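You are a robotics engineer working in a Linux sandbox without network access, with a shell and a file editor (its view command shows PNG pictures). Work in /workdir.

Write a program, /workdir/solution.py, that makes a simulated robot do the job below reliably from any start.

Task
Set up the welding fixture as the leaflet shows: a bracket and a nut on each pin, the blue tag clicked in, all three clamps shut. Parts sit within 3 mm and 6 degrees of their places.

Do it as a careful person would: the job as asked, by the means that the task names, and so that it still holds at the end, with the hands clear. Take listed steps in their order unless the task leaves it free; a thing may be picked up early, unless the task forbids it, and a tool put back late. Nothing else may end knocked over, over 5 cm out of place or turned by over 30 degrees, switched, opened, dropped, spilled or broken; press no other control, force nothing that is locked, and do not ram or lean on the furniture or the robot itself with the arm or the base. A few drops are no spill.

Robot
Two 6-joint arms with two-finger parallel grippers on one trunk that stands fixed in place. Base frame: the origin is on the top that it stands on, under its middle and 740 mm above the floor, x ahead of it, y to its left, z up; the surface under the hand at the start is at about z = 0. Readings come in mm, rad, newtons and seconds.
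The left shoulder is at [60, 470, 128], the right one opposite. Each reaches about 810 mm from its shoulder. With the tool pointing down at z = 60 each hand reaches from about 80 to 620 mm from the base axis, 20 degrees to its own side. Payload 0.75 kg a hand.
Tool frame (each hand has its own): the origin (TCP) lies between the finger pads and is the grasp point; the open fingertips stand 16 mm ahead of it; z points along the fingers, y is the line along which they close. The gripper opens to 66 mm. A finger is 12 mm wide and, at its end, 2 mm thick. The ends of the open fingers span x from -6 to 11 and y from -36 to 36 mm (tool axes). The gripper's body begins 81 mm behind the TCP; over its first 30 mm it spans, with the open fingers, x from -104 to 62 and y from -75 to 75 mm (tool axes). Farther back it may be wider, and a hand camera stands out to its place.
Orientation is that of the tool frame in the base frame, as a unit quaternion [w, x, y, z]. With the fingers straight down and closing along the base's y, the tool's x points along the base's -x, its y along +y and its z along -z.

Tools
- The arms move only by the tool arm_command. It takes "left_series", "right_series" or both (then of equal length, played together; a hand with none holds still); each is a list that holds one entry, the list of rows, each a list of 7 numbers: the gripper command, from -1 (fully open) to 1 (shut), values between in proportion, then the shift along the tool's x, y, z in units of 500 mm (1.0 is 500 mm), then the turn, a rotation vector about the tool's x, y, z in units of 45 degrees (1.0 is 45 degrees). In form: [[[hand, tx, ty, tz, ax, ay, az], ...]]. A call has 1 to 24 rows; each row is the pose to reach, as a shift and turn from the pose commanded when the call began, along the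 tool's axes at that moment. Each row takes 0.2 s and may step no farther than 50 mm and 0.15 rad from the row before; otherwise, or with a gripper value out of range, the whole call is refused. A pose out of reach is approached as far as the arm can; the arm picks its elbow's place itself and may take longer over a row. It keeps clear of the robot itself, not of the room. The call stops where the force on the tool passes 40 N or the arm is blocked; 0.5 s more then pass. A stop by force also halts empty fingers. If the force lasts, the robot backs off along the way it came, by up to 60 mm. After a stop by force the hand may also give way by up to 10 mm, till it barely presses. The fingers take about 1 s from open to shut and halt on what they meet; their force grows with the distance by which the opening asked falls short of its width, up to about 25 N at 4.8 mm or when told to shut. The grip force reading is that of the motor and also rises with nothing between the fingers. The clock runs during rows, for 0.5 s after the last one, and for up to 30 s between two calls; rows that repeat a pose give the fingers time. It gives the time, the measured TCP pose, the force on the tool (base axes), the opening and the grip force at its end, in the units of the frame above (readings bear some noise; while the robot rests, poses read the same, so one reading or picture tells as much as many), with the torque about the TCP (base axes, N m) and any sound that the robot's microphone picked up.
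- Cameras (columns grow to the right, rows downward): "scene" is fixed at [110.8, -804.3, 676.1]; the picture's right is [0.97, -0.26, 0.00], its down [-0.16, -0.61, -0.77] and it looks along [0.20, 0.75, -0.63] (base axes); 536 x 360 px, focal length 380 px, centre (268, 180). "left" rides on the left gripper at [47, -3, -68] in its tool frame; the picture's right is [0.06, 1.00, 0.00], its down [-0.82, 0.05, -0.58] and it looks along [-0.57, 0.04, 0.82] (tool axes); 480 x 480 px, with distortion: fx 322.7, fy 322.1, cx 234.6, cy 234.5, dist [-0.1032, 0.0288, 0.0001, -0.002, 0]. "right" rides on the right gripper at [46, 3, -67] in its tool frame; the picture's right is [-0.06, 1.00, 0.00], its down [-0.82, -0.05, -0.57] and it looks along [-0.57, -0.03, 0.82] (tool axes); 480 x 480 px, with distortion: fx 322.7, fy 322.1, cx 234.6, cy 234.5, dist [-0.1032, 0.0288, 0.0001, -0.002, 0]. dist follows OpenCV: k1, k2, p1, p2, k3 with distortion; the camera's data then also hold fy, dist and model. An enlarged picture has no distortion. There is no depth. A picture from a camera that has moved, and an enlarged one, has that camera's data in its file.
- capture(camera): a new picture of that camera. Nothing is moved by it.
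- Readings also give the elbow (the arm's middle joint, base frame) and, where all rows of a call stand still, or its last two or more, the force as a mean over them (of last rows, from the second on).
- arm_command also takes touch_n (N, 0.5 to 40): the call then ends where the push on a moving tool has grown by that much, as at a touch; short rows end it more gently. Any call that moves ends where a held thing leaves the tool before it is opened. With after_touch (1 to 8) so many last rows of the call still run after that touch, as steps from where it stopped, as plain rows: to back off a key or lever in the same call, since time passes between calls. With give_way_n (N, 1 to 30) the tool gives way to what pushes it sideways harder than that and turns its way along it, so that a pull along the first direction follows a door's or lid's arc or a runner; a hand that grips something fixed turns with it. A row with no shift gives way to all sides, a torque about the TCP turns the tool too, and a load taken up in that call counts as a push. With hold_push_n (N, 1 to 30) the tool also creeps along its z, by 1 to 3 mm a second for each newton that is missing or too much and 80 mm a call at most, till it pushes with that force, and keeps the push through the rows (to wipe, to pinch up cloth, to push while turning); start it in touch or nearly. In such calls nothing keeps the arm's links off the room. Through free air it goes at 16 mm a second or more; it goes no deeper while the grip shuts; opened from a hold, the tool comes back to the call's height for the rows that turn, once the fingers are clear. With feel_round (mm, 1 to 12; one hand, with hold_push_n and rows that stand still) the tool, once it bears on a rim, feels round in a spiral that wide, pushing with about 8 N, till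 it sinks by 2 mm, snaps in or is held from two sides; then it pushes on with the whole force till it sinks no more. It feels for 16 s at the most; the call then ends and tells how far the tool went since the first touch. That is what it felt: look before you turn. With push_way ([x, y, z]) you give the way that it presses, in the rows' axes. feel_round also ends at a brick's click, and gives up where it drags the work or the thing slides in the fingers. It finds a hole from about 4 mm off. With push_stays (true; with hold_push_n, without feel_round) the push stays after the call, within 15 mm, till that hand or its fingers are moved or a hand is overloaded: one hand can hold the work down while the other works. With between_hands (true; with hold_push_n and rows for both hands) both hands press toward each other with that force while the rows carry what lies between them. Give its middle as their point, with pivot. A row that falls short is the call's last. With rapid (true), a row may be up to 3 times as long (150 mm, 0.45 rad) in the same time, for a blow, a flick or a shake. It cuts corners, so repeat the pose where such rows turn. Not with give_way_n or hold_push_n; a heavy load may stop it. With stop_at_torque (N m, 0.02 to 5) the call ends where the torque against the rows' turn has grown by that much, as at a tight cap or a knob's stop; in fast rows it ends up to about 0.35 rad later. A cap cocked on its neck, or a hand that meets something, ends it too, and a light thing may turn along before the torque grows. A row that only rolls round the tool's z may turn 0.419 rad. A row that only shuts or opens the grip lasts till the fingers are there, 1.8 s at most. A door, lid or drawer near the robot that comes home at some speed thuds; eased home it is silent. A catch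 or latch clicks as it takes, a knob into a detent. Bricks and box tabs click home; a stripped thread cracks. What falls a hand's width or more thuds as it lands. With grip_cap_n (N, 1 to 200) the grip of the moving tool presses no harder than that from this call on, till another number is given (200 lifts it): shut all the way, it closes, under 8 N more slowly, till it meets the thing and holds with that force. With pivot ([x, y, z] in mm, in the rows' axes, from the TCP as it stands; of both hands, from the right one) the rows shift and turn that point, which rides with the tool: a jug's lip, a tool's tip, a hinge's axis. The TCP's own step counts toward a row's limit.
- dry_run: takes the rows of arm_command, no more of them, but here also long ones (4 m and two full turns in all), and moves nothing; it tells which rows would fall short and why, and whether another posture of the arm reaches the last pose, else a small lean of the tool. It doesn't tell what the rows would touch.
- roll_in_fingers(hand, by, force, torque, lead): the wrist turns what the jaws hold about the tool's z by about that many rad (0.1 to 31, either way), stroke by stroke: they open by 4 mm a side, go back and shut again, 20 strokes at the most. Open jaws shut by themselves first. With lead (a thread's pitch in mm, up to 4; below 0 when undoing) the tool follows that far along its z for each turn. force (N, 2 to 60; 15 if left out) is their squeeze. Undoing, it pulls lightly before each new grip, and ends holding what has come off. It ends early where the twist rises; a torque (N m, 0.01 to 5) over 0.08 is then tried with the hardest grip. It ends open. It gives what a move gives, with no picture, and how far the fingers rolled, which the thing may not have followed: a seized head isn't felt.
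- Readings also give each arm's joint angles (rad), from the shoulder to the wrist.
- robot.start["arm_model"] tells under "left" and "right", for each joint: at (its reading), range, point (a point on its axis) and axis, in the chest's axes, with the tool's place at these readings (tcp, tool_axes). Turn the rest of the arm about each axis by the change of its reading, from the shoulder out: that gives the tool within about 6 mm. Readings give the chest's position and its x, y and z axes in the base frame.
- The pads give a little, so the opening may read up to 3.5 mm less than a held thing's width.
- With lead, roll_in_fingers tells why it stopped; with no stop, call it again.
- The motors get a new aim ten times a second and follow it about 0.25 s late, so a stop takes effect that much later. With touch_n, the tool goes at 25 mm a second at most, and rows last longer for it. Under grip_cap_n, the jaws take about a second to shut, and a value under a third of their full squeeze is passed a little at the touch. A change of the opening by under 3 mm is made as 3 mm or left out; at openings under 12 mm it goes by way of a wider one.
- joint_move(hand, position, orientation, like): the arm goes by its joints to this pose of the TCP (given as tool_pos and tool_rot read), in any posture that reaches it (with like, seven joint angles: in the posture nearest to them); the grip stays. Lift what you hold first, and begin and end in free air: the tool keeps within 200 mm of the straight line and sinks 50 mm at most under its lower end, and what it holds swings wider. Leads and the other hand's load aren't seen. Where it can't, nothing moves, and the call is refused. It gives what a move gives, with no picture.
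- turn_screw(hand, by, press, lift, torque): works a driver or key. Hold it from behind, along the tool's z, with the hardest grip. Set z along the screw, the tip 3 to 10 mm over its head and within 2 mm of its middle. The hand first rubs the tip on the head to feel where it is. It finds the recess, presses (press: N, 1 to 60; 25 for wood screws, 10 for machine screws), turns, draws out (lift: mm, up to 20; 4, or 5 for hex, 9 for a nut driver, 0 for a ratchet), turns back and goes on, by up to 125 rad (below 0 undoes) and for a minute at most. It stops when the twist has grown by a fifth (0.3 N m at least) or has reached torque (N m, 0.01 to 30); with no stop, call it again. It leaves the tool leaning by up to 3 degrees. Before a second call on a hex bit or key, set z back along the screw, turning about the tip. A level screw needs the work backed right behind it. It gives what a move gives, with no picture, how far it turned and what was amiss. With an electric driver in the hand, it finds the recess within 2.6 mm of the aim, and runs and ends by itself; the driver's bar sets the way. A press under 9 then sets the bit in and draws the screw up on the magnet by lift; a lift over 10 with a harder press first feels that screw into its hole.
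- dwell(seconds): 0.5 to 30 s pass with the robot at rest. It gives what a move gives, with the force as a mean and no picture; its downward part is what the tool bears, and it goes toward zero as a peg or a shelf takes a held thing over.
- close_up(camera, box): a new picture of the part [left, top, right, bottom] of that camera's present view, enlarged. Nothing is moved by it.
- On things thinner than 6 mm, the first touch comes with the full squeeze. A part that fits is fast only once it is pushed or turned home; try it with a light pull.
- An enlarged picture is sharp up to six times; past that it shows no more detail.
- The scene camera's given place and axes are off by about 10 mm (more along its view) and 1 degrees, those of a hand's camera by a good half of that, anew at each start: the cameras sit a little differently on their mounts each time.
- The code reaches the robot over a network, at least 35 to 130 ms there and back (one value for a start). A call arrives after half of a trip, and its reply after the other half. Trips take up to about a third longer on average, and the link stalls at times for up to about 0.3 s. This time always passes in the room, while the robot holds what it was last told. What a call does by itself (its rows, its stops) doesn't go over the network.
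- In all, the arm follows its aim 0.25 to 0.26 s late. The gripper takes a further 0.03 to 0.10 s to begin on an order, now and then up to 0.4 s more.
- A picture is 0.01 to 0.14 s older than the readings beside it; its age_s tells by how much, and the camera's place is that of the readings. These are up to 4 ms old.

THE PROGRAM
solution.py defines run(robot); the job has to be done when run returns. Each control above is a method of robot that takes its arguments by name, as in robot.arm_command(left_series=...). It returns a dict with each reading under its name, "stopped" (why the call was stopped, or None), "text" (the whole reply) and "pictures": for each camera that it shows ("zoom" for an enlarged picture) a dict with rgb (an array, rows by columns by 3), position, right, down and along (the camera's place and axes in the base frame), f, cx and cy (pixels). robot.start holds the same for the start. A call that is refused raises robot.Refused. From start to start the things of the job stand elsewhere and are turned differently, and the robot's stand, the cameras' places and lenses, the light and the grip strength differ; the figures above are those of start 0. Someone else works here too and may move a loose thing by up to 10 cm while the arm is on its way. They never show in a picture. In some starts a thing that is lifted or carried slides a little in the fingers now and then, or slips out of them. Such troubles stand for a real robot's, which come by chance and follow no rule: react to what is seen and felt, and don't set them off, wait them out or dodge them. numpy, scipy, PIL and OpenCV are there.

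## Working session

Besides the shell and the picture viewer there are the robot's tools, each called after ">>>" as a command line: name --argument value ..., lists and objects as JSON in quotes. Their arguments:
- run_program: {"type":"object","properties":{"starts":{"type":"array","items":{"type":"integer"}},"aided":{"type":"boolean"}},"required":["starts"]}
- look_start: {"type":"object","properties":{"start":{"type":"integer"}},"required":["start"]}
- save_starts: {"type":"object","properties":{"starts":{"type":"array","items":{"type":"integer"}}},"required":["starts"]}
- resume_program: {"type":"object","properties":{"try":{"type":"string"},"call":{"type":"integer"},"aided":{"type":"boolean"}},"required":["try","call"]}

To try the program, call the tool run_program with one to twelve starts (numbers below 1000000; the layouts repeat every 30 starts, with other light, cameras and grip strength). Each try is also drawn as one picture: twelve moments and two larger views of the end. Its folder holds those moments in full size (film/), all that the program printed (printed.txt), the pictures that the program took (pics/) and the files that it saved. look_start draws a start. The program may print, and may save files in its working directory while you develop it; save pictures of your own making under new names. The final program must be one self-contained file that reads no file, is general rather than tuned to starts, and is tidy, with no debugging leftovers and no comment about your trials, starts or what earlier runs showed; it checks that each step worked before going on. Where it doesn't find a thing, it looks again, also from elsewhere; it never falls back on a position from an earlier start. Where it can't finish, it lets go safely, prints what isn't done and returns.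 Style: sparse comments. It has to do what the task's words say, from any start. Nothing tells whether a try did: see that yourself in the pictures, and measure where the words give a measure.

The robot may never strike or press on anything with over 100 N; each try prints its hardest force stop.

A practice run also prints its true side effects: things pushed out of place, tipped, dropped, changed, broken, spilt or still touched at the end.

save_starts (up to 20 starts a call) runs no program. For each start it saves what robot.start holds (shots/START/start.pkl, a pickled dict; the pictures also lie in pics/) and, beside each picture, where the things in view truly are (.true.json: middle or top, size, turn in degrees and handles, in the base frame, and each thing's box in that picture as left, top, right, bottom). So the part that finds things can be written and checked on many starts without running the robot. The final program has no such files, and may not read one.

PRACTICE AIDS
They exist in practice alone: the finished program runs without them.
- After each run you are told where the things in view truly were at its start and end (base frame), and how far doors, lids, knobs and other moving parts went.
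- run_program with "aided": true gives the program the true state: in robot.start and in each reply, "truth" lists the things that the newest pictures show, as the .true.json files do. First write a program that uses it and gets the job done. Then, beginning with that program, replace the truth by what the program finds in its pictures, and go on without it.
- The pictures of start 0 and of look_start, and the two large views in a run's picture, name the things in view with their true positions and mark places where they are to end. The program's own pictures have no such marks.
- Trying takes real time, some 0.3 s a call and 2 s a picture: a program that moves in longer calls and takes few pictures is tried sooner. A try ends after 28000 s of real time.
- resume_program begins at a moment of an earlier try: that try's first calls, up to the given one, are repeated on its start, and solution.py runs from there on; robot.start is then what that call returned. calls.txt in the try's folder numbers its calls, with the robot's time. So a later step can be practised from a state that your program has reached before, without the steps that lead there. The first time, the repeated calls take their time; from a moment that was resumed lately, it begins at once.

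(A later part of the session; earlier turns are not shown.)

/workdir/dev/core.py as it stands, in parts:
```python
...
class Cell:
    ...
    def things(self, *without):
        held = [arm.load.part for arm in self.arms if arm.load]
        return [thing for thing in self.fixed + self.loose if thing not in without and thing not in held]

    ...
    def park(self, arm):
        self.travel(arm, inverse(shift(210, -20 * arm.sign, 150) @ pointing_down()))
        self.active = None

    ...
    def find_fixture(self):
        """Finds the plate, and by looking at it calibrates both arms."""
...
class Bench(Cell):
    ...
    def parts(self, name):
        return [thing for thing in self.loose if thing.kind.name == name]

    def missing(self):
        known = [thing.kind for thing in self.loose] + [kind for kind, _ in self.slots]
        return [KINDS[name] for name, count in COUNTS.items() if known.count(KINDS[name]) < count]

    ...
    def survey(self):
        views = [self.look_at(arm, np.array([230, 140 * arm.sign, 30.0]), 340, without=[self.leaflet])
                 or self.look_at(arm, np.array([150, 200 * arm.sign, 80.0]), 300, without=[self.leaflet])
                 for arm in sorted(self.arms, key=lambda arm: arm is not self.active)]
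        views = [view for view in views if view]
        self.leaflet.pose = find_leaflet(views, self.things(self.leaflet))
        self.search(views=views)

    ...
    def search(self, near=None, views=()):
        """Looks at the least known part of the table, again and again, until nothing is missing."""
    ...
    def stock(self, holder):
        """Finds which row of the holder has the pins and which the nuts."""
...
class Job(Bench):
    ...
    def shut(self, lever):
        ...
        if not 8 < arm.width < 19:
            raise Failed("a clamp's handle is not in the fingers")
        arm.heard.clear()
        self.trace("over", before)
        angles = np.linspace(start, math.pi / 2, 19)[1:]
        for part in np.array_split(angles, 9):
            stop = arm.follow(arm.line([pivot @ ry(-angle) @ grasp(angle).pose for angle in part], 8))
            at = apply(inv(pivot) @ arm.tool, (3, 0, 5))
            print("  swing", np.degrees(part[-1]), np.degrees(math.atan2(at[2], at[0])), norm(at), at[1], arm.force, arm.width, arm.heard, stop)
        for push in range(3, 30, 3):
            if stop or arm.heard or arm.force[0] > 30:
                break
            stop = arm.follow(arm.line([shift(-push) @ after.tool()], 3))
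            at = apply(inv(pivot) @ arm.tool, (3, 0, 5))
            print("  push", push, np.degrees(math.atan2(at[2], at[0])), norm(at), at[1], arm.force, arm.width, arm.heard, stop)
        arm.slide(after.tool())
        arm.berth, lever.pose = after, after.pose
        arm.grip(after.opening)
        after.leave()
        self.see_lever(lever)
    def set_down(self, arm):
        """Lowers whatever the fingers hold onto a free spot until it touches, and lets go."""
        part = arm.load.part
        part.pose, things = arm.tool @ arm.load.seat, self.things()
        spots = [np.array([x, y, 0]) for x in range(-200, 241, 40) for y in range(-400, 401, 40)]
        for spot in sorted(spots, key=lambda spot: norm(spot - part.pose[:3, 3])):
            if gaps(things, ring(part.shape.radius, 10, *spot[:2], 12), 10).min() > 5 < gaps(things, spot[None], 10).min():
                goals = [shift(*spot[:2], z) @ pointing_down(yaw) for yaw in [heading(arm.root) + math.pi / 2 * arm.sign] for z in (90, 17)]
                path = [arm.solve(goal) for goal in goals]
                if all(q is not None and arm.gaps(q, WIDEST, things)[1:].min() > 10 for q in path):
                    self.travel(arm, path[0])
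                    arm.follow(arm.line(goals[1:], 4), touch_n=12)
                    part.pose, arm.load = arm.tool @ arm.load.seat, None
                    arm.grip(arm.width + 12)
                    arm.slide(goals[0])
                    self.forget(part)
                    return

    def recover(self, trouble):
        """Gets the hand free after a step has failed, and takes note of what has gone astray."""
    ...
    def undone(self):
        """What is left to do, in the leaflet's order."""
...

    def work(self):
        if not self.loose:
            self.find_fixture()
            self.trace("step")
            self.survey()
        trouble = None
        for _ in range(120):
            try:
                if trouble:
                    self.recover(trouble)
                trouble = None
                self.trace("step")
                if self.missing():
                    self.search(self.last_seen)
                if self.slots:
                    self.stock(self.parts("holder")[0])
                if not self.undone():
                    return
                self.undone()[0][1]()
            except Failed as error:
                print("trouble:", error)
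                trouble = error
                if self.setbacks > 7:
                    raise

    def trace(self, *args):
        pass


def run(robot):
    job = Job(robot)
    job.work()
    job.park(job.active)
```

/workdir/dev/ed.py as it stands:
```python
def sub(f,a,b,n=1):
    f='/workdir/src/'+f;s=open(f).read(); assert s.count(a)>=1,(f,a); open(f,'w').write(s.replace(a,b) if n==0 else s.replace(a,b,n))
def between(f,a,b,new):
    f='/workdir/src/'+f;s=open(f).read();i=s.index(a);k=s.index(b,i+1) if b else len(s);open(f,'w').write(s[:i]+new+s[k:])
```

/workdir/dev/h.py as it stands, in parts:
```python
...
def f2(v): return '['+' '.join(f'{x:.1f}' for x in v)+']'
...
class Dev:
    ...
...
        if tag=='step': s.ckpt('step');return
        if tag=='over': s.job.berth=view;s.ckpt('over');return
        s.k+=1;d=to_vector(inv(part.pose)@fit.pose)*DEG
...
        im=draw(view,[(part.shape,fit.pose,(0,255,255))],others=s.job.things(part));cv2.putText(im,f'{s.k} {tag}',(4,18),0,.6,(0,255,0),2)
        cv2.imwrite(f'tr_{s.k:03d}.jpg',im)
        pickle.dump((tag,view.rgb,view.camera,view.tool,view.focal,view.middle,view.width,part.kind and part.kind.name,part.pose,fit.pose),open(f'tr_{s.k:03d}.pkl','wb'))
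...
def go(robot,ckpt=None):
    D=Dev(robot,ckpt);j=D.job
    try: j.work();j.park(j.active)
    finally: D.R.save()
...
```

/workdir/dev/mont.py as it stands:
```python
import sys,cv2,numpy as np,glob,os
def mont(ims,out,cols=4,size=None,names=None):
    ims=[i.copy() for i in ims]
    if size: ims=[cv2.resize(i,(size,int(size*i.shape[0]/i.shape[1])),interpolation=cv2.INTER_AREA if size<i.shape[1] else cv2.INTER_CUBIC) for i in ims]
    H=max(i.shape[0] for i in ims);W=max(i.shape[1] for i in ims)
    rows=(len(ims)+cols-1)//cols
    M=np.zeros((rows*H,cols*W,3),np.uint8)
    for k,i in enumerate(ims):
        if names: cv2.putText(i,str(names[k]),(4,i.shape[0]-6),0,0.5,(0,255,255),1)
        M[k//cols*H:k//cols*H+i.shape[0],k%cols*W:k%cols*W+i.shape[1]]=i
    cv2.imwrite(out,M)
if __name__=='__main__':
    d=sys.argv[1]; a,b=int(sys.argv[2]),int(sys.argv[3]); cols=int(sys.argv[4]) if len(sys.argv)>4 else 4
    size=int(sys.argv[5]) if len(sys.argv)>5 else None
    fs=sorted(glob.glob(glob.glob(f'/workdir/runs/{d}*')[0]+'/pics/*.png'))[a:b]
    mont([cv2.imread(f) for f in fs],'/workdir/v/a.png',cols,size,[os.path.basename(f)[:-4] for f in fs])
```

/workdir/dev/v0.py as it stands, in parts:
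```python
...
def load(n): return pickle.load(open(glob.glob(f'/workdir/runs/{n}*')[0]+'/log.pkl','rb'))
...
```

```bash
cd /workdir; cat src/f_search.py src/g_plan.py dev/h.py dev/build.py; grep -n -E "shut|swing|push|lever|trouble|grip " runs/037*/trace.txt | tail -70
```

```text
# ---------------------------------------------------------------- finding the parts

COUNTS = {"tag": 1, "electrode": 3, "pin": 3, "block": 3, "bracket": 3, "nut": 3, "holder": 1}


class Bench(Cell):
    """The cell with the loose parts on its table."""

    def __init__(self, robot):
        super().__init__(robot)
        # What the holder should have, as long as that has not been seen.
        self.slots = [(KINDS[name], shift(x, y, z) @ rz(math.pi / 2))
                      for name, x, z in (("pin", 18, 4), ("nut", -18, HOLDER_TOP)) for y in HOLDER_ROW]
        self.last_seen = None

    def parts(self, name):
        return [thing for thing in self.loose if thing.kind.name == name]

    def missing(self):
        known = [thing.kind for thing in self.loose] + [kind for kind, _ in self.slots]
        return [KINDS[name] for name, count in COUNTS.items() if known.count(KINDS[name]) < count]

    def forget(self, thing):
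        self.last_seen = thing.pose[:3, 3] * (1, 1, 0)
        self.slots += [(part.kind, inv(thing.pose) @ part.pose) for part in thing.stock]
        self.loose = [other for other in self.loose if other is not thing and other not in thing.stock]
        for other in self.loose:
            other.stock = [part for part in other.stock if part is not thing]

    def view_of(self, point, distance, side=None, without=()):
        for arm in sorted(self.arms, key=lambda arm: norm(arm.root[:2, 3] - point[:2]) - 100 * (arm is self.active)):
            view = self.look_at(arm, np.array(point, float), distance, side, without)
            if view:
                return view
        return None

    def survey(self):
        views = [self.look_at(arm, np.array([230, 140 * arm.sign, 30.0]), 340, without=[self.leaflet])
                 or self.look_at(arm, np.array([150, 200 * arm.sign, 80.0]), 300, without=[self.leaflet])
                 for arm in sorted(self.arms, key=lambda arm: arm is not self.active)]
        views = [view for view in views if view]
        self.leaflet.pose = find_leaflet(views, self.things(self.leaflet))
        self.search(views=views)

    def notice(self, view):
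        """Takes in the missing things that the view shows; returns the places of doubtful ones."""
        doubtful = []
        for score, kind, pose in sorted(view.detect(self.missing(), self.things()), key=lambda entry: -entry[0]):
            thing = Thing(kind.shape, pose, kind)
            fit = view.locate(thing, self.things(), 8) if score > 0.55 else Fit(pose)
            centre = apply(fit.pose, kind.shape.centre)
            if any(other.gap([centre]) < 5 for other in self.things()) or kind not in self.missing():
                continue
            if fit.share > 0.45 and score + fit.share > 1.25:
                thing.pose = fit.pose
                self.loose.append(thing)
            elif score > 0.45 or kind.colour in ("blue", "copper"):
                doubtful.append(centre)
        return doubtful

    def search(self, near=None, views=()):
        """Looks at the least known part of the table, again and again, until nothing is missing."""
        grid = np.array(list(itertools.product(range(-420, 520, 30), range(-780, 781, 30), [1.0])))
        span = np.min([norm(grid[:, :2] - arm.root[:2, 3]) for arm in self.arms], 0)
        grid = grid[(span > 115) & (span < 640) & (grid[:, 0] > self.mast.pose[0, 3] - 80)]
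        grid = grid[[all(thing.gap([point]) > 0 for thing in self.fixed) for point in grid]]
        between = norm(grid[:, None] - grid)
        likely = np.exp(-(norm((grid - self.mast.pose[:3, 3] - (280, 0, 0)) / (330, 560, 1)) ** 4))
        wanted = likely if near is None else 0.02 * likely + np.exp(-(norm(grid - near) / 120) ** 2)
        doubts, views = np.ones(len(grid)), list(views)
        for turn in range(45):
            if not self.missing():
                return
            if not views:
                hand = self.active.tool[:3, 3] if self.active else np.zeros(3)
                gain = (between < 150) @ wanted / (1 + norm(grid - hand) / 700)
                weights = wanted * (between[gain.argmax()] < 150)
                target = weights @ grid / weights.sum() + (0, 0, TOP + 2)
                wanted *= 1 - 0.7 * np.exp(-(norm(grid - target) / 110) ** 2)
                side = self.chance.uniform(-math.pi, math.pi) if turn > 12 else None
                views = [self.view_of(target, 330 if turn % 4 < 3 else 270, side)]
            view = views.pop()
            if view is None:
                continue
            doubtful = self.notice(view)
            seen = view.in_sight(grid, self.things()) & (norm(grid - view.eye) < 1.45 * view.eye[2])
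            u, v = view.project(np.eye(4), grid[seen]).astype(int).T
            strange = np.uint8((view.colours["any"] | view.colours["blue"]) & view.open_table(self.things()))
            strange = cv2.dilate(cv2.erode(strange, np.ones((7, 7))), np.ones((45, 45)))
            wanted[seen] *= np.where(strange[v, u], 0.6, 0.02)
            wanted[[any(thing.gap([point]) < 8 for thing in self.loose) for point in grid]] = 0
            for point in doubtful:
                nearest = norm(grid - point).argmin()
                wanted[nearest] += 12 * doubts[nearest] * likely[nearest]
                doubts[between[nearest] < 70] *= 0.1
        raise Failed("not found: " + ", ".join(kind.name for kind in self.missing()))

    def stock(self, holder):
        """Finds which row of the holder has the pins and which the nuts."""
        for side in (None, math.pi / 2, -math.pi / 2, 0):
            view = self.view_of(holder.pose[:3, 3] + (0, 0, 30), 230, side)
            if view is None:
                continue
            holder.pose = view.locate(holder, self.things(holder), 8).pose
            guesses = []
            for turn in (0, math.pi):
                stock = [Thing(kind.shape, holder.pose @ rz(turn) @ slot, kind) for kind, slot in self.slots]
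                guesses.append((np.mean([view.locate(part, self.things(), 2).share for part in stock]), stock))
            (worse, _), (better, stock) = sorted(guesses, key=lambda guess: guess[0])
            print("stock", round(worse, 2), round(better, 2))
            if better > worse + 0.15:
                for part in stock:
                    part.depth = HOLDER_TOP + 6 - part.pose[2, 3]
                holder.stock, self.slots = stock, []
                self.loose += stock
                return
        raise Failed("the pins and nuts were not found")


# ---------------------------------------------------------------- choosing arm and grasp

UP = np.array([0, 0, 1.0])
FAN = [point for radius in (0.25, 0.6, 1.2) for point in ring(radius, 1, sides=8)[:-1]]
RELAY_COST = 1.2


class Berth:
    """A part's pose, the grasp on it, and the way out from there: up by rise, then on along way, length in all."""

    def __init__(self, arm, pose, grasp, spare, rise, way):
        self.arm, self.pose, self.grasp, self.opening = arm, pose, grasp, min(grasp.width + spare, WIDEST)
        self.rise, self.way, self.length, self.cost = rise, way / norm(way), 0.0, 0.0

    def tool(self, out=0.0, aside=(0, 0)):
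        offset = self.way * max(0, out - self.rise) + (*aside, min(out, self.rise))
        return shift(*offset) @ self.pose @ self.grasp.pose

    @property
    def reached(self):
        """Where the held part is, counted from its pose."""
        return (self.arm.tool @ inv(self.grasp.pose) - self.pose)[:3, 3]

    def leave(self):
        ahead = [self.tool(self.rise, self.reached[:2])] if self.reached[2] < self.rise - 1 else []
        self.arm.slide(*ahead, self.tool(self.length), hold=1)
        self.arm.berth = None


class Site:
    """Where a part of some kind is taken or left, or the bare hand works, and the ways to reach in there.

    The fingers open by spare beyond the part; a thorough site tries more turns and more ways out.
    """

    def __init__(self, things, pose, depth, spare, kind=None, thorough=False):
        self.kind, self.pose, self.spare, self.thorough = kind, pose, spare, thorough
        self.things = [thing for thing in things
                       if norm(apply(thing.pose, thing.shape.centre) - pose[:3, 3]) < thing.shape.radius + 520]
        self.rises = [depth + 7] if depth else [3, 28]
        self.grace = np.maximum(3, 3 - gaps(self.things, apply(pose, kind.cloud))) if kind else None
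        step = (kind.period or math.pi / (36 if thorough else 12)) if kind else 2 * math.pi
        self.spins = [pose @ rz(angle) for angle in np.arange(0, 6.28, step)]
        self.reached, self.checked = {}, {}

    def reachable(self, arm, grasp):
        """Cost and pose of each turn of the part that the arm reaches with the grasp."""
        if (arm, grasp) not in self.reached:
            found, lying = [], self.kind and self.pose[2, 2] < 0.9
            for pose in self.spins:
                tool = pose @ grasp.pose
                q = None if lying and abs(tool[2, 1]) > 0.1 else arm.solve(tool)
                if q is not None:
                    lean = math.acos(min(1, -tool[2, 2]))
                    found.append((2 * lean ** 2 + reach_cost(q) + 0.03 * abs(q[3]) + 0.01 * abs(q[5]) + grasp.cost, pose))
            self.reached[arm, grasp] = sorted(found, key=lambda entry: entry[0])
        return self.reached[arm, grasp]

    def berth(self, arm, grasp):
        if (arm, grasp) not in self.checked:
            best = None
            for cost, pose in self.reachable(arm, grasp):
                back = -(pose @ grasp.pose)[:3, 2]
                ways = [(self.rises[0], UP), *itertools.product(self.rises, (back, back + (-0.5, 0, 0), back * (3, 3, 1)))]
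                ways += [(self.rises[0], way) for way in FAN if self.thorough]
                for extra, (rise, way) in enumerate(ways):
                    least = cost + 0.03 * min(extra, 7)
                    if best and least >= best.cost:
                        break
                    berth = Berth(arm, pose, grasp, self.spare, rise, way)
                    berth.cost = least + self.clear(berth)
                    if berth.cost < (best.cost if best else math.inf):
                        best = berth
                    if berth.length < self.rises[0]:
                        break
            self.checked[arm, grasp] = best
        return self.checked[arm, grasp]

    def clear(self, berth, least=0.5):
        """Follows the way out until the hand is well clear, which sets its length; returns what its tightness costs."""
        arm, rise, path, tightest, guarded = berth.arm, berth.rise, [], ROOMY, ROOMY
        own = [Thing(self.kind.shape, berth.pose)] if self.kind else []
        for out in [*np.linspace(0, rise, 2 + int(rise / 12)), *np.arange(rise + 11, 140, 11)]:
            q = arm.solve(berth.tool(out))
            if q is None:
                break
            _, upper_arm, zone, *rooms = arm.gaps(q, berth.opening, self.things + own)
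            if own:
                rooms[-1] = 3 * rooms[-1] + 2
            if own and out > self.rises[0]:
                rooms.extend(gaps(self.things, apply(berth.tool(out) @ inv(berth.grasp.pose), self.kind.cloud)) + self.grace)
            room = min(upper_arm, zone + 8, *rooms)
            if room < least:
                break
            path.append(q)
            berth.length, tightest, guarded = out, min(tightest, room), min(guarded, zone)
            if out >= max(45, rise + 15) and min(room, zone) > 13:
                if guarded > 16 or arm.allows(path[::-1]):
                    return (1 + 2 * self.thorough) * 0.6 * max(0, 1 - tightest / 6) ** 2 + max(0, 16 - guarded) / 40 + reach_cost(q) / 2
                berth.length = 0
                break
        return math.inf


def best_transfer(arms, choice, sites, limit=math.inf):
    """The cheapest berths, one at each site, with one arm and one grasp of the choice, and their cost."""
    options = [(sum(site.reachable(arm, grasp)[0][0] for site in sites), arm, grasp)
               for arm, grasp in itertools.product(arms, choice) if all(site.reachable(arm, grasp) for site in sites)]
    best = None
    for least, arm, grasp in sorted(options, key=lambda option: option[0]):
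        if least < limit and all(site.berth(arm, grasp) for site in sites):
            berths = [site.berth(arm, grasp) for site in sites]
            if sum(berth.cost for berth in berths) < limit:
                limit, best = sum(berth.cost for berth in berths), berths
    return limit, best
# development harness: logging, replay, overlays
import sys,pickle,glob,time,copy,os
sys.path.insert(0,'/workdir/dev')
import core
from core import *
from mont import mont
np.set_printoptions(precision=2,suppress=True,linewidth=200)
class Log:
    def __init__(s,robot): s.r=robot; s.log=[('start',{},robot.start)]; s.start=robot.start; s.Refused=robot.Refused; s.n=0; s.views=[]
    def __getattr__(s,n):
        if n.startswith('__'): raise AttributeError(n)
        def f(**k):
            s.n+=1
            r=getattr(s.r,n)(**k); s.log.append((n,k,r)); return r
        return f
    def __reduce__(s): return (type(None),())
    def save(s): pickle.dump(s.log,open('log.pkl','wb'))
class End(BaseException): pass
class Replay:
    class Refused(Exception): pass
    def __init__(s,run):
        s.log=pickle.load(open(rundir(run)+'/log.pkl','rb')); s.start=s.log[0][2]; s.n=0
    def __reduce__(s): return (type(None),())
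    def __getattr__(s,n):
        if n.startswith('__'): raise AttributeError(n)
        def f(**k):
            s.n+=1
            if s.n>=len(s.log): raise End()
            if s.log[s.n][0]!=n: print('replay diverged at',s.n,n,s.log[s.n][0]); raise End()
            return s.log[s.n][2]
        return f
def rundir(run): return glob.glob(f'/workdir/runs/{run}')[0] if '_' in run else glob.glob(f'/workdir/runs/{run}*')[0]
def draw(view,items,scale=1,gam=.7,crop=None,others=()):
    im=((view.rgb[...,::-1]/255.)**gam*255).astype(np.uint8);o=np.zeros(2)
    if crop is not None:
        c,h=crop;o=np.clip(np.round(c).astype(int)-h,0,480-2*h);im=im[o[1]:o[1]+2*h,o[0]:o[0]+2*h]
    im=cv2.resize(im,None,fx=scale,fy=scale,interpolation=cv2.INTER_CUBIC)
    for shape,pose,col in items:
        if not shape.lines: continue
        P,_=view.edges(shape,pose,others)
        for u in view.project(pose,P): cv2.circle(im,tuple(np.round(((u-o+.5)*scale-.5)*4).astype(int).tolist()),3,col,-1,cv2.LINE_AA,2)
    return im
def f2(v): return '['+' '.join(f'{x:.1f}' for x in v)+']'
DEG=np.array([1,1,1,57.3,57.3,57.3])
def refresh(j):
    for p in j.loose: p.kind=KINDS[p.kind.name];p.shape=p.kind.shape
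    for p in j.places: p.kind=KINDS[p.kind.name]
    j.plate.shape=PLATE
    for t in j.levers: t.shape=LEVER;t.pose[0,3]=PIVOT_X
    for t in j.fixed[-3:]: t.shape=CLAMP_FOOT;t.pose[0,3]=PIVOT_X
    j.leaflet.shape=LEAFLET;j.mast.shape=MAST
    for t in j.feet: t.shape=ARM_FOOT
    return j
def ck(run,n): return refresh(pickle.load(open(rundir(run)+f'/ck_{n}.pkl','rb')))
class Dev:
    """tracing and checkpoints for a Job"""
    def __init__(s,robot,ckpt=None):
        s.R=Log(robot);s.k=0;s.base=0;s.out=open('trace.txt','w')
        if ckpt:
            s.job=pickle.load(open(glob.glob(f'/workdir/runs/{ckpt[0]}*/ck_{ckpt[1]}.pkl')[0],'rb'));s.base=ckpt[1]
            for a in s.job.arms:
                a.robot=s.R;a.berth=getattr(a,"berth",None)
                if not hasattr(a,'lens'): a.lens=pickle.load(open('/workdir/shots/6/start.pkl','rb'))['pictures'][a.side]
                if a.load: a.load.part.kind=KINDS[a.load.part.kind.name]
            refresh(s.job)
            for k,v in dict(errand=None,setbacks=0,clicked=True,presses=0,slots=[],last_seen=None).items(): s.job.__dict__.setdefault(k,v)
            if not hasattr(s.job.loose[0],'stock'):
                for t in s.job.fixed+s.job.loose: t.stock=[]
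                s.job.parts('holder')[0].stock=s.job.spare('pin')+s.job.spare('nut')
            for p in s.job.loose: p.kind=KINDS[p.kind.name];p.shape=p.kind.shape
            for p in s.job.places: p.kind=KINDS[p.kind.name]
        else: s.job=Job(s.R)
        Job.trace=lambda job,*a: s.trace(*a)
        core.print=s.note
    @property
    def n(s): return s.base+s.R.n
    def note(s,*a):
        print(s.n,*[f2(x) if isinstance(x,np.ndarray) else x for x in a],file=s.out,flush=True)
    def trace(s,tag,view=None,part=None,fit=None):
        if tag=='step': s.ckpt('step');return
        if tag=='over': s.job.berth=view;s.ckpt('over');return
        s.k+=1;d=to_vector(inv(part.pose)@fit.pose)*DEG
        s.note(f'#{s.k}',tag,part.kind.name if part.kind else '',view.arm.side[0],f2(d),fit.count,f'{fit.share:.2f}',part.kind and f'{view.filled(part.kind,fit.pose,s.job.things(part)):.2f}',f'x{view.focal[0]/322:.1f}')
        im=draw(view,[(part.shape,fit.pose,(0,255,255))],others=s.job.things(part));cv2.putText(im,f'{s.k} {tag}',(4,18),0,.6,(0,255,0),2)
        cv2.imwrite(f'tr_{s.k:03d}.jpg',im)
        pickle.dump((tag,view.rgb,view.camera,view.tool,view.focal,view.middle,view.width,part.kind and part.kind.name,part.pose,fit.pose),open(f'tr_{s.k:03d}.pkl','wb'))
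    def ckpt(s,why=''):
        pickle.dump(s.job,open(f'ck_{s.n}.pkl','wb'));s.note('ckpt',why)
def go(robot,ckpt=None):
    D=Dev(robot,ckpt);j=D.job
    try: j.work();j.park(j.active)
    finally: D.R.save()
def trmont(run,ks,cols=4,size=400,out='/workdir/v/a.png'):
    mont([cv2.imread(f'{rundir(run)}/tr_{k:03d}.jpg') for k in ks],out,cols,size)
def trview(run,k):
    tag,rgb,cam,tool,focal,middle,width,kind,p0,p1=pickle.load(open(f'{rundir(run)}/tr_{k:03d}.pkl','rb'))
    v=View.__new__(View);v.rgb,v.camera,v.tool,v.focal,v.middle,v.width=rgb,cam,tool,focal,middle,width;v.eye=cam[:3,3];v.size=np.array(rgb.shape[1::-1])
    v.fingers=[Thing(shape,tool@shift(y=side*width/2)) for side,shape in FINGERS.items()]
    return v,kind,p0,p1
import glob,sys
src=''.join(open(f).read() for f in sorted(glob.glob('/workdir/src/[a-z]_*.py')))
open('/workdir/dev/core.py','w').write(src)
if len(sys.argv)>1 and sys.argv[1]=='final': open('/workdir/solution.py','w').write(src)
6:435   grip nut [-0.9 0.3 -0.0 0.1 0.1 0.2] 16.2
21:455   grip nut [0.5 0.4 0.1 -0.0 0.1 0.5] 16.2
33:468 shut right [0.0 0.0 -1.0] 0.10065031814257888 0.025697095872467896
34:472   grip 17.7
36:473   swing 10.0 5.970413526289941 61.79896769822492 0.7837557564523017 [-1.9 -1.0 -12.2] 17.7 [] None
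37:474   swing 20.0 13.008381109902771 62.26082731475635 0.5743454074651877 [3.4 3.0 -10.3] 18.0 [] None
38:475   swing 29.999999999999996 25.481794576452447 63.021463018587404 0.6145584408249789 [12.3 13.6 -4.6] 17.7 [] None
39:476   swing 40.0 39.00126223342573 62.95879890286888 0.7019403074112779 [11.2 12.5 -3.1] 17.7 [] None
40:477   swing 50.0 46.88514135840358 63.199256713219036 0.8889336547606873 [16.8 19.3 -0.4] 17.7 [] None
41:478   swing 59.99999999999999 57.232716040455585 63.330285000225906 0.8300212221487059 [16.5 19.6 2.2] 17.7 [] None
42:479   swing 70.0 68.19988735889301 63.09687566910245 0.7634875602546989 [15.5 19.8 2.3] 17.7 [] None
43:480   swing 80.0 80.31478282807647 62.19400085483287 0.5465681638016782 [11.4 16.4 3.2] 17.7 ['heard: click'] None
44:481   swing 90.0 81.75226994421644 62.43046186342323 0.3429749712001733 [24.7 27.7 1.4] 17.7 ['heard: click'] None
45:486   lever 90.0 0.8409090909090909
46:486 #15 lever  r [0.0 0.0 0.0 0.0 0.0 0.0] 0 0.00 None x1.0
48:486 shut left [0.2 0.0 -1.0] 0.10735788815775232 0.03514090386631115
49:492   grip 17.7
51:493   swing 10.0 3.717253506728466 63.158345991119035 0.680398692388764 [-6.1 9.8 -9.8] 17.7 [] None
52:494   swing 20.0 12.531381667886441 63.73532829988632 0.5428558637082174 [-0.8 2.8 -8.6] 17.7 [] None
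53:495   swing 29.999999999999996 26.217375705511348 64.71587357889508 0.6572177174729824 [4.9 -4.8 -8.6] 17.7 [] None
54:496   swing 40.0 36.336131446181476 65.50280891176912 0.6918207814123406 [4.4 -3.1 -7.1] 18.0 [] None
55:497   swing 50.0 47.17333581913536 65.93672749633035 0.40988863845979595 [5.8 -4.7 -6.2] 17.7 [] None
56:498   swing 59.99999999999999 56.9843941723946 66.65762169361098 0.4516302166647778 [15.1 -16.1 0.2] 17.7 [] None
57:499   swing 70.0 67.48359011912638 67.28238940049849 0.38611246905724783 [12.1 -13.4 0.6] 17.7 [] None
58:500   swing 80.0 77.85849726897365 67.20039113130248 0.45188202660979204 [13.4 -16.9 3.5] 17.7 [] None
59:501   swing 90.0 86.94037264139915 67.25210981239378 0.5219334472599497 [14.8 -17.0 3.4] 17.7 ['heard: click'] None
60:507   lever 97.0 0.8157894736842105
61:507 #16 lever  l [0.0 0.0 0.0 0.0 -7.0 0.0] 0 0.00 None x1.0
63:507 shut left [0.0 0.0 -1.0] 0.02473875638242349 0.024629506670423046
64:512   grip 17.7
66:513   swing 10.0 3.1137606373281734 63.52008817407755 0.7690989090887262 [3.1 -2.9 -13.1] 17.7 [] None
67:514   swing 20.0 16.05950147142492 64.10672897163874 0.726576792914568 [4.4 -2.5 -9.4] 18.0 [] None
68:515   swing 29.999999999999996 24.97471151436237 64.7416254192125 0.5827663178912525 [8.8 -5.4 -6.5] 17.7 [] None
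69:516   swing 40.0 36.967410730260845 65.54559446972289 0.5478192610537774 [15.6 -11.3 -1.9] 17.7 [] None
70:517   swing 50.0 46.45318408701538 65.95117272591742 0.5307992298230519 [15.2 -10.8 -0.5] 17.7 [] None
71:518   swing 59.99999999999999 56.66011214353552 66.41100023141888 0.4264821489363178 [14.4 -10.6 0.7] 17.7 [] None
72:519   swing 70.0 66.9331797786181 66.7037222929362 0.8228272367538448 [13.7 -9.4 0.9] 17.7 [] None
73:520   swing 80.0 77.3084457751579 66.48872771817607 0.5999935943381498 [11.7 -9.4 3.3] 17.7 [] None
74:521   swing 90.0 84.74745247737914 66.43490316673119 0.7099733008952076 [14.8 -10.8 3.6] 17.7 ['heard: click'] None
75:527   lever 94.5 0.8571428571428571
76:527 #17 lever  l [0.0 0.0 0.0 0.0 -4.5 0.0] 0 0.00 None x1.0
```

```bash
cd /workdir/dev; cat > /tmp/e.py <<'EOF'
from ed import *
H='/workdir/src/h_job.py'
between(H,'    def work(self):','    def trace(self','''    def work(self):
        trouble = None
        for _ in range(120):
            try:
                if trouble:
                    self.recover(trouble)
                trouble = None
                self.trace("step")
                if self.missing():
                    self.search(self.last_seen)
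                if self.slots:
                    self.stock(self.parts("holder")[0])
                if not self.undone():
                    return
                self.undone()[0][1]()
            except Failed as error:
                print("trouble:", error)
                trouble = error
                if self.setbacks > 7:
                    raise

    def withdraw(self):
        """Sets down what is still held and takes the hand out of the way."""
        arm = self.active
        for step in (self.back_out, self.set_down, self.park) if arm else ():
            try:
                step(arm)
            except (Failed, arm.robot.Refused) as error:
                print("trouble:", error)

''')
s=open(H).read()
s=s[:s.index('def run(robot):')]+'''def run(robot):
    job = Job(robot)
    try:
        job.find_fixture()
        job.trace("step")
        job.survey()
        job.work()
    except (Failed, robot.Refused) as error:
        print("Giving up:", error)
    job.withdraw()
    left = [what for what, _ in job.undone()] + ["the clamps were not found"] * (not job.levers)
    print("Not done: " + "; ".join(left) if left else "The fixture is set up.")
'''
open(H,'w').write(s)
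sub(H,'''        part = arm.load.part
        part.pose, things = arm.tool @ arm.load.seat, self.things()
''','''        if not arm.load:
            return
        part = arm.load.part
        part.pose, things = arm.tool @ arm.load.seat, self.things()
''')
sub(H,'''arm.force, arm.width, arm.heard, stop)
        for push in range(3, 30, 3):''','''arm.force, arm.width, arm.heard, stop)
            if stop or arm.heard and part[-1] > 1.2:
                break
        for push in range(3, 30, 3):''')
sub('/workdir/dev/h.py','''    try: j.work();j.park(j.active)
''','''    try:
        if ckpt and j.loose: j.work();j.withdraw()
        else:
            core.Job=lambda r:j
            if ckpt: j.find_fixture=lambda:None
            core.run(D.R)
''')
EOF
python3 /tmp/e.py; cat ed.py; python3 build.py; sed -n '/def withdraw/,$p' core.py; cat /workdir/v/layouts.txt | head -40
```

```text
def sub(f,a,b,n=1):
    f='/workdir/src/'+f;s=open(f).read(); assert s.count(a)>=1,(f,a); open(f,'w').write(s.replace(a,b) if n==0 else s.replace(a,b,n))
def between(f,a,b,new):
    f='/workdir/src/'+f;s=open(f).read();i=s.index(a);k=s.index(b,i+1) if b else len(s);open(f,'w').write(s[:i]+new+s[k:])
== 0 L [287.9, 35.3, 241.1] R [275.8, -222.8, 305.3] cam [ 110.8 -804.3  676.1] 379.9
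    black locating [(260, -212, -85), (320, -206, -85), (380, -200, -85)]
    blue data tag [(442, -185, 43)]
    bracket blank [(349, 367, -105), (473, 296, 103)]
    copper electro [(330, -324, 168), (506, -18, -39), (240, -444, -102)]
    middle red cla [(454, 50, 0)]
    white rest blo [(130, -66, 174), (172, -178, -83), (484, -268, 106)]
== 1 L [396.8, 470.7, 291.6] R [363.6, -380.0, 296.1] cam [ -66.2  475.8 1037.6] 369.0
    black locating [(324, -368, -106), (382, -385, -106), (439, -401, -106)]
    blue data tag [(524, -309, -138)]
    bracket blank [(242, 133, -8), (224, 264, 152), (433, 204, 70)]
    copper electro [(376, -459, 162), (121, -268, -176), (219, -482, 7)]
    white rest blo [(507, -566, 132), (118, -331, 146), (523, -446, 86)]
== 2 L [395.8, 469.9, 204.2] R [261.6, -327.0, 363.0] cam [-243.2  479.1  867.6] 404.5
    black locating [(249, -272, -114), (304, -296, -114), (359, -320, -114)]
    blue data tag [(342, -404, -59)]
    bracket blank [(174, 325, -101), (276, 279, -94), (522, 298, 160)]
    copper electro [(153, -367, -147), (266, -391, 103), (437, -257, 67)]
    white rest blo [(542, -411, 10), (295, -495, 36), (153, -229, -30)]
== 3 L [396.2, 470.5, 238.9] R [321.1, -267.6, 243.7] cam [-170.7  665.   813.3] 409.7
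    black locating [(236, -151, -95), (296, -156, -95), (356, -161, -95)]
    blue data tag [(169, 17, 168)]
    bracket blank [(131, 185, -86), (280, 382, -78), (410, 427, 69)]
    copper electro [(293, -446, -43), (77, -199, -126), (146, -167, -171)]
    white rest blo [(255, -299, -41), (512, -191, 151), (189, -289, 89)]
== 4 L [396.8, 470.2, 295.2] R [379.2, -416.7, 299.7] cam [-223.4  596.8  754.3] 439.8
    black locating [(243, -284, -79), (302, -272, -79), (361, -261, -79)]
    blue data tag [(315, -494, -30)]
    bracket blank [(205, 322, 107), (362, 307, -80), (506, 347, -136)]
    copper electro [(426, -249, 136), (440, -382, -118), (297, -387, -120)]
    white rest blo [(118, -176, -34), (495, -267, 81), (184, -360, -155)]
== 5 L [396.4, 470.1, 204.7] R [395.7, -470.4, 205.1] cam [ -50.  -546.3  982.2] 413.4
    black locating [(288, -268, -102), (346, -280, -102), (405, -292, -102)]
    bracket blank [(102, 247, -72), (273, 303, 64), (525, 294, -3)]
    copper electro [(386, -501, 102), (144, -44, -9), (196, -200, 66)]
    white rest blo [(271, -512, 20), (105, -332, 81), (173, -283, -111)]
== 6 L [348.0, 67.4, 240.6] R [339.4, -244.5, 243.2] cam [ -22.8 -167.7 1133.5] 458.6
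    black locating [(248, -209, -98), (307, -217, -98)]
    blue data tag [(407, -150, 83)]
    bracket blank [(185, 345, 12), (388, 481, -135), (444, 205, 84)]Traceback (most recent call last):
  File "/tmp/e.py", line 1, in <module>
    from ed import *
ModuleNotFoundError: No module named 'ed'
```

```bash
cd /workdir/dev; sed -i "s#^H=.*#H='h_job.py'#; s#open(H)#open('/workdir/src/'+H)#; s#open(H,'w')#open('/workdir/src/'+H,'w')#; s#sub('/workdir/dev/h.py'#sub('../dev/h.py'#" /tmp/e.py; PYTHONPATH=. python3 /tmp/e.py; python3 build.py; sed -n '/def withdraw/,$p' core.py; cat > /workdir/solution.py <<'EOF'
import sys; sys.path.insert(0,'/workdir/dev')
from h import *
def run(robot): go(robot)
EOF
```

```text
    def withdraw(self):
        """Sets down what is still held and takes the hand out of the way."""
        arm = self.active
        for step in (self.back_out, self.set_down, self.park) if arm else ():
            try:
                step(arm)
            except (Failed, arm.robot.Refused) as error:
                print("trouble:", error)

    def trace(self, *args):
        pass


def run(robot):
    job = Job(robot)
    try:
        job.find_fixture()
        job.trace("step")
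        job.survey()
        job.work()
    except (Failed, robot.Refused) as error:
        print("Giving up:", error)
    job.withdraw()
    left = [what for what, _ in job.undone()] + ["the clamps were not found"] * (not job.levers)
    print("Not done: " + "; ".join(left) if left else "The fixture is set up.")
```

>>> run_program --starts '[0,1,2]'

```text
start 0: the program crashed; ended at 174 s after 73 calls; force stops 0; side effects: none; picture: runs/038_start0/film.png
truly, at the start (base frame, mm): copper electrode middle [330.0, -324.0, 15.0], turned 168.0 degrees; black locating pin middle [260.0, -212.0, 31.0], turned -85.0 degrees; white rest block middle [130.0, -66.0, 21.0], turned 174.0 degrees; weld nut middle [257.0, -176.0, 24.0], turned -85.0 degrees; copper electrode middle [506.0, -18.0, 15.0], turned -39.0 degrees; black locating pin middle [320.0, -206.0, 31.0], turned -85.0 degrees; white rest block middle [172.0, -178.0, 21.0], turned -83.0 degrees; bracket blank middle [349.0, 367.0, 17.0], turned -105.0 degrees; weld nut middle [316.0, -170.0, 24.0], turned -85.0 degrees; copper electrode middle [240.0, -444.0, 15.0], turned -102.0 degrees; black locating pin middle [380.0, -200.0, 31.0], turned -85.0 degrees; white rest block middle [484.0, -268.0, 21.0], turned 106.0 degrees; bracket blank middle [473.0, 296.0, 17.0], turned 103.0 degrees; weld nut middle [376.0, -165.0, 24.0], turned -85.0 degrees; blue data tag middle [442.0, -185.0, 13.0], turned 43.0 degrees; middle red clamp middle [454.0, 50.0, 79.0], turned to 90.0 degrees (shut 0.0, open 90.0)
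truly, at the end (base frame, mm): copper electrode middle [330.0, -324.0, 15.0], turned 168.0 degrees; black locating pin middle [260.0, -212.0, 31.0], turned -85.0 degrees; white rest block middle [130.0, -66.0, 21.0], turned 174.0 degrees; bracket blank middle [65.0, 281.0, 17.0], turned -5.0 degrees; weld nut middle [257.0, -176.0, 24.0], turned -85.0 degrees; copper electrode middle [506.0, -18.0, 15.0], turned -39.0 degrees; black locating pin middle [320.0, -206.0, 31.0], turned -85.0 degrees; white rest block middle [172.0, -178.0, 21.0], turned -83.0 degrees; bracket blank middle [349.0, 367.0, 17.0], turned -105.0 degrees; weld nut middle [316.0, -170.0, 24.0], turned -85.0 degrees; copper electrode middle [240.0, -444.0, 15.0], turned -102.0 degrees; black locating pin middle [380.0, -200.0, 31.0], turned -85.0 degrees; white rest block middle [484.0, -268.0, 21.0], turned 106.0 degrees; bracket blank middle [473.0, 296.0, 17.0], turned 103.0 degrees; weld nut middle [376.0, -165.0, 24.0], turned -85.0 degrees; blue data tag middle [442.0, -185.0, 13.0], turned 43.0 degrees
truly, parts that move: middle red clamp turns from 0 (shut) to 90 (open) degrees: 90 at the start, 90 to 90 on the way, 90 at the end; right red clamp turns from 0 (shut) to 90 (open) degrees: 90 at the start, 90 to 90 on the way, 90 at the end
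Traceback (most recent call last):
  File "solution.py", line 3, in run
    def run(robot): go(robot)
                    ~~^^^^^^^
  File "/workdir/dev/h.py", line 96, in go
    core.run(D.R)
    ~~~~~~~~^^^^^
  File "/workdir/dev/core.py", line 1802, in run
    job.trace("step")
    ~~~~~~~~~^^^^^^^^
  File "/workdir/dev/h.py", line 73, in <lambda>
    Job.trace=lambda job,*a: s.trace(*a)
                             ~~~~~~~^^^^
  File "/workdir/dev/h.py", line 80, in trace
    if tag=='step': s.ckpt('step');return
                    ~~~~~~^^^^^^^^
  File "/workdir/dev/h.py", line 88, in ckpt
    pickle.dump(s.job,open(f'ck_{s.n}.pkl','wb'));s.note('ckpt',why)
    ~~~~~~~~~~~^^^^^^^^^^^^^^^^^^^^^^^^^^^^^^^^^^
_pickle.PicklingError: Can't pickle <class 'core.Job'>: it's not the same object as core.Job

start 1: the program crashed; ended at 212 s after 93 calls; force stops 0; side effects: none; picture: runs/038_start1/film.png
truly, at the start (base frame, mm): copper electrode middle [376.0, -459.0, 15.0], turned 162.0 degrees; black locating pin middle [324.0, -368.0, 31.0], turned -106.0 degrees; white rest block middle [507.0, -566.0, 21.0], turned 132.0 degrees; bracket blank middle [242.0, 133.0, 17.0], turned -8.0 degrees; weld nut middle [334.0, -333.0, 24.0], turned -106.0 degrees; copper electrode middle [121.0, -268.0, 15.0], turned -176.0 degrees; black locating pin middle [382.0, -385.0, 31.0], turned -106.0 degrees; white rest block middle [118.0, -331.0, 21.0], turned 146.0 degrees; bracket blank middle [224.0, 264.0, 17.0], turned 152.0 degrees; weld nut middle [392.0, -350.0, 24.0], turned -106.0 degrees; copper electrode middle [219.0, -482.0, 15.0], turned 7.0 degrees; black locating pin middle [439.0, -401.0, 31.0], turned -106.0 degrees; white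 rest block middle [523.0, -446.0, 21.0], turned 86.0 degrees; bracket blank middle [433.0, 204.0, 17.0], turned 70.0 degrees; weld nut middle [449.0, -367.0, 24.0], turned -106.0 degrees; blue data tag middle [524.0, -309.0, 13.0], turned -138.0 degrees
truly, at the end (base frame, mm): white rest block middle [507.0, -566.0, 21.0], turned 132.0 degrees; bracket blank middle [242.0, 133.0, 17.0], turned -8.0 degrees; copper electrode middle [121.0, -268.0, 15.0], turned -176.0 degrees; white rest block middle [118.0, -331.0, 21.0], turned 146.0 degrees; bracket blank middle [224.0, 264.0, 17.0], turned 152.0 degrees; copper electrode middle [219.0, -482.0, 15.0], turned 7.0 degrees; white rest block middle [523.0, -446.0, 21.0], turned 86.0 degrees; bracket blank middle [433.0, 204.0, 17.0], turned 70.0 degrees; blue data tag middle [524.0, -309.0, 13.0], turned -138.0 degrees; middle red clamp middle [454.0, -100.0, 79.0], turned to 90.0 degrees (shut 0.0, open 90.0); left red clamp middle [454.0, 0.0, 79.0], turned to 90.0 degrees (shut 0.0, open 90.0); right red clamp middle [454.0, -200.0, 79.0], turned to 90.0 degrees (shut 0.0, open 90.0); pin and nut holder middle [387.0, -367.0, 13.0], turned -106.0 degrees; leaflet middle [663.0, -125.0, 133.0], turned -90.0 degrees
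truly, parts that move: middle red clamp turns from 0 (shut) to 90 (open) degrees: 90 at the start, 90 to 90 on the way, 90 at the end; right red clamp turns from 0 (shut) to 90 (open) degrees: 90 at the start, 90 to 90 on the way, 90 at the end; left red clamp turns from 0 (shut) to 90 (open) degrees: 90 at the start, 90 to 90 on the way, 90 at the end
Traceback (most recent call last):
  File "solution.py", line 3, in run
    def run(robot): go(robot)
                    ~~^^^^^^^
  File "/workdir/dev/h.py", line 96, in go
    core.run(D.R)
    ~~~~~~~~^^^^^
  File "/workdir/dev/core.py", line 1802, in run
    job.trace("step")
    ~~~~~~~~~^^^^^^^^
  File "/workdir/dev/h.py", line 73, in <lambda>
    Job.trace=lambda job,*a: s.trace(*a)
                             ~~~~~~~^^^^
  File "/workdir/dev/h.py", line 80, in trace
    if tag=='step': s.ckpt('step');return
                    ~~~~~~^^^^^^^^
  File "/workdir/dev/h.py", line 88, in ckpt
    pickle.dump(s.job,open(f'ck_{s.n}.pkl','wb'));s.note('ckpt',why)
    ~~~~~~~~~~~^^^^^^^^^^^^^^^^^^^^^^^^^^^^^^^^^^
_pickle.PicklingError: Can't pickle <class 'core.Job'>: it's not the same object as core.Job

start 2: the program crashed; ended at 156 s after 71 calls; force stops 0; side effects: none; picture: runs/038_start2/film.png
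truly, at the start (base frame, mm): copper electrode middle [153.0, -367.0, 15.0], turned -147.0 degrees; black locating pin middle [249.0, -272.0, 31.0], turned -114.0 degrees; white rest block middle [542.0, -411.0, 21.0], turned 10.0 degrees; bracket blank middle [174.0, 325.0, 17.0], turned -101.0 degrees; weld nut middle [263.0, -239.0, 24.0], turned -114.0 degrees; copper electrode middle [266.0, -391.0, 15.0], turned 103.0 degrees; black locating pin middle [304.0, -296.0, 31.0], turned -114.0 degrees; white rest block middle [295.0, -495.0, 21.0], turned 36.0 degrees; bracket blank middle [276.0, 279.0, 17.0], turned -94.0 degrees; weld nut middle [318.0, -263.0, 24.0], turned -114.0 degrees; copper electrode middle [437.0, -257.0, 15.0], turned 67.0 degrees; black locating pin middle [359.0, -320.0, 31.0], turned -114.0 degrees; white rest block middle [153.0, -229.0, 21.0], turned -30.0 degrees; bracket blank middle [522.0, 298.0, 17.0], turned 160.0 degrees; weld nut middle [373.0, -287.0, 24.0], turned -114.0 degrees; blue data tag middle [342.0, -404.0, 13.0], turned -59.0 degrees
truly, at the end (base frame, mm): copper electrode middle [153.0, -367.0, 15.0], turned -147.0 degrees; black locating pin middle [249.0, -272.0, 31.0], turned -114.0 degrees; bracket blank middle [174.0, 325.0, 17.0], turned -101.0 degrees; copper electrode middle [266.0, -391.0, 15.0], turned 103.0 degrees; black locating pin middle [304.0, -296.0, 31.0], turned -114.0 degrees; white rest block middle [295.0, -495.0, 21.0], turned 36.0 degrees; bracket blank middle [276.0, 279.0, 17.0], turned -94.0 degrees; copper electrode middle [437.0, -257.0, 15.0], turned 67.0 degrees; white rest block middle [153.0, -229.0, 21.0], turned -30.0 degrees; bracket blank middle [522.0, 298.0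, 17.0], turned 160.0 degrees; blue data tag middle [342.0, -404.0, 13.0], turned -59.0 degrees; right red clamp middle [454.0, -100.0, 79.0], turned to 90.0 degrees (shut 0.0, open 90.0); middle red clamp middle [454.0, 0.0, 79.0], turned to 90.0 degrees (shut 0.0, open 90.0); pin and nut holder middle [311.0, -280.0, 13.0], turned -114.0 degrees; left red clamp middle [454.0, 100.0, 79.0], turned to 90.0 degrees (shut 0.0, open 90.0); leaflet middle [619.0, -33.0, 133.0], turned -87.0 degrees
truly, parts that move: middle red clamp turns from 0 (shut) to 90 (open) degrees: 90 at the start, 90 to 90 on the way, 90 at the end; right red clamp turns from 0 (shut) to 90 (open) degrees: 90 at the start, 90 to 90 on the way, 90 at the end; left red clamp turns from 0 (shut) to 90 (open) degrees: 90 at the start, 90 to 90 on the way, 90 at the end
Traceback (most recent call last):
  File "solution.py", line 3, in run
    def run(robot): go(robot)
                    ~~^^^^^^^
  File "/workdir/dev/h.py", line 96, in go
    core.run(D.R)
    ~~~~~~~~^^^^^
  File "/workdir/dev/core.py", line 1802, in run
    job.trace("step")
    ~~~~~~~~~^^^^^^^^
  File "/workdir/dev/h.py", line 73, in <lambda>
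    Job.trace=lambda job,*a: s.trace(*a)
                             ~~~~~~~^^^^
  File "/workdir/dev/h.py", line 80, in trace
    if tag=='step': s.ckpt('step');return
                    ~~~~~~^^^^^^^^
  File "/workdir/dev/h.py", line 88, in ckpt
    pickle.dump(s.job,open(f'ck_{s.n}.pkl','wb'));s.note('ckpt',why)
    ~~~~~~~~~~~^^^^^^^^^^^^^^^^^^^^^^^^^^^^^^^^^^
_pickle.PicklingError: Can't pickle <class 'core.Job'>: it's not the same object as core.Job
```

```bash
cd /workdir/dev; python3 - <<'EOF'
from ed import *
sub('../dev/h.py','''        if ckpt and j.loose: j.work();j.withdraw()
        else:
            core.Job=lambda r:j
            if ckpt: j.find_fixture=lambda:None
            core.run(D.R)
''','''        if ckpt:
            try:
                if not j.loose: j.survey()
                j.work()
            except Failed as e: print('giving up',e)
            j.withdraw();print([w for w,_ in j.undone()])
        else: core.run(D.R)
''')
sub('../dev/h.py','''        else: s.job=Job(s.R)
        Job.trace=lambda job,*a: s.trace(*a)
''','''        else: s.job=None
        Job.trace=lambda job,*a: (setattr(s,'job',job),s.trace(*a))
''')
sub('../dev/h.py','''        print(s.n,*[f2(x) if isinstance(x,np.ndarray) else x for x in a],file=s.out,flush=True)
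''','''        print(s.n,*[f2(x) if isinstance(x,np.ndarray) else x for x in a],file=s.out,flush=True)
        if isinstance(a[0],str) and a[0].startswith(('trouble','Giving','Not done','The fix')): print(s.n,*a)
''')
EOF
ls -la --time-style=full-iso /workdir/runs/038_start*/log.pkl /workdir/runs/038_start*/trace.txt
```

```text
-rw-r--r-- 1 agent agent 22161427 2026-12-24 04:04:40.330914029 +0000 /workdir/runs/038_start0/log.pkl
-rw-r--r-- 1 agent agent        0 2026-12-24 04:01:47.018907694 +0000 /workdir/runs/038_start0/trace.txt
-rw-r--r-- 1 agent agent 27729639 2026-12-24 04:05:23.082915591 +0000 /workdir/runs/038_start1/log.pkl
-rw-r--r-- 1 agent agent        0 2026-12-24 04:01:49.370907780 +0000 /workdir/runs/038_start1/trace.txt
-rw-r--r-- 1 agent agent 20773183 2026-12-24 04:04:26.182913512 +0000 /workdir/runs/038_start2/log.pkl
-rw-r--r-- 1 agent agent        0 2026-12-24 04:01:49.310907778 +0000 /workdir/runs/038_start2/trace.txt
```

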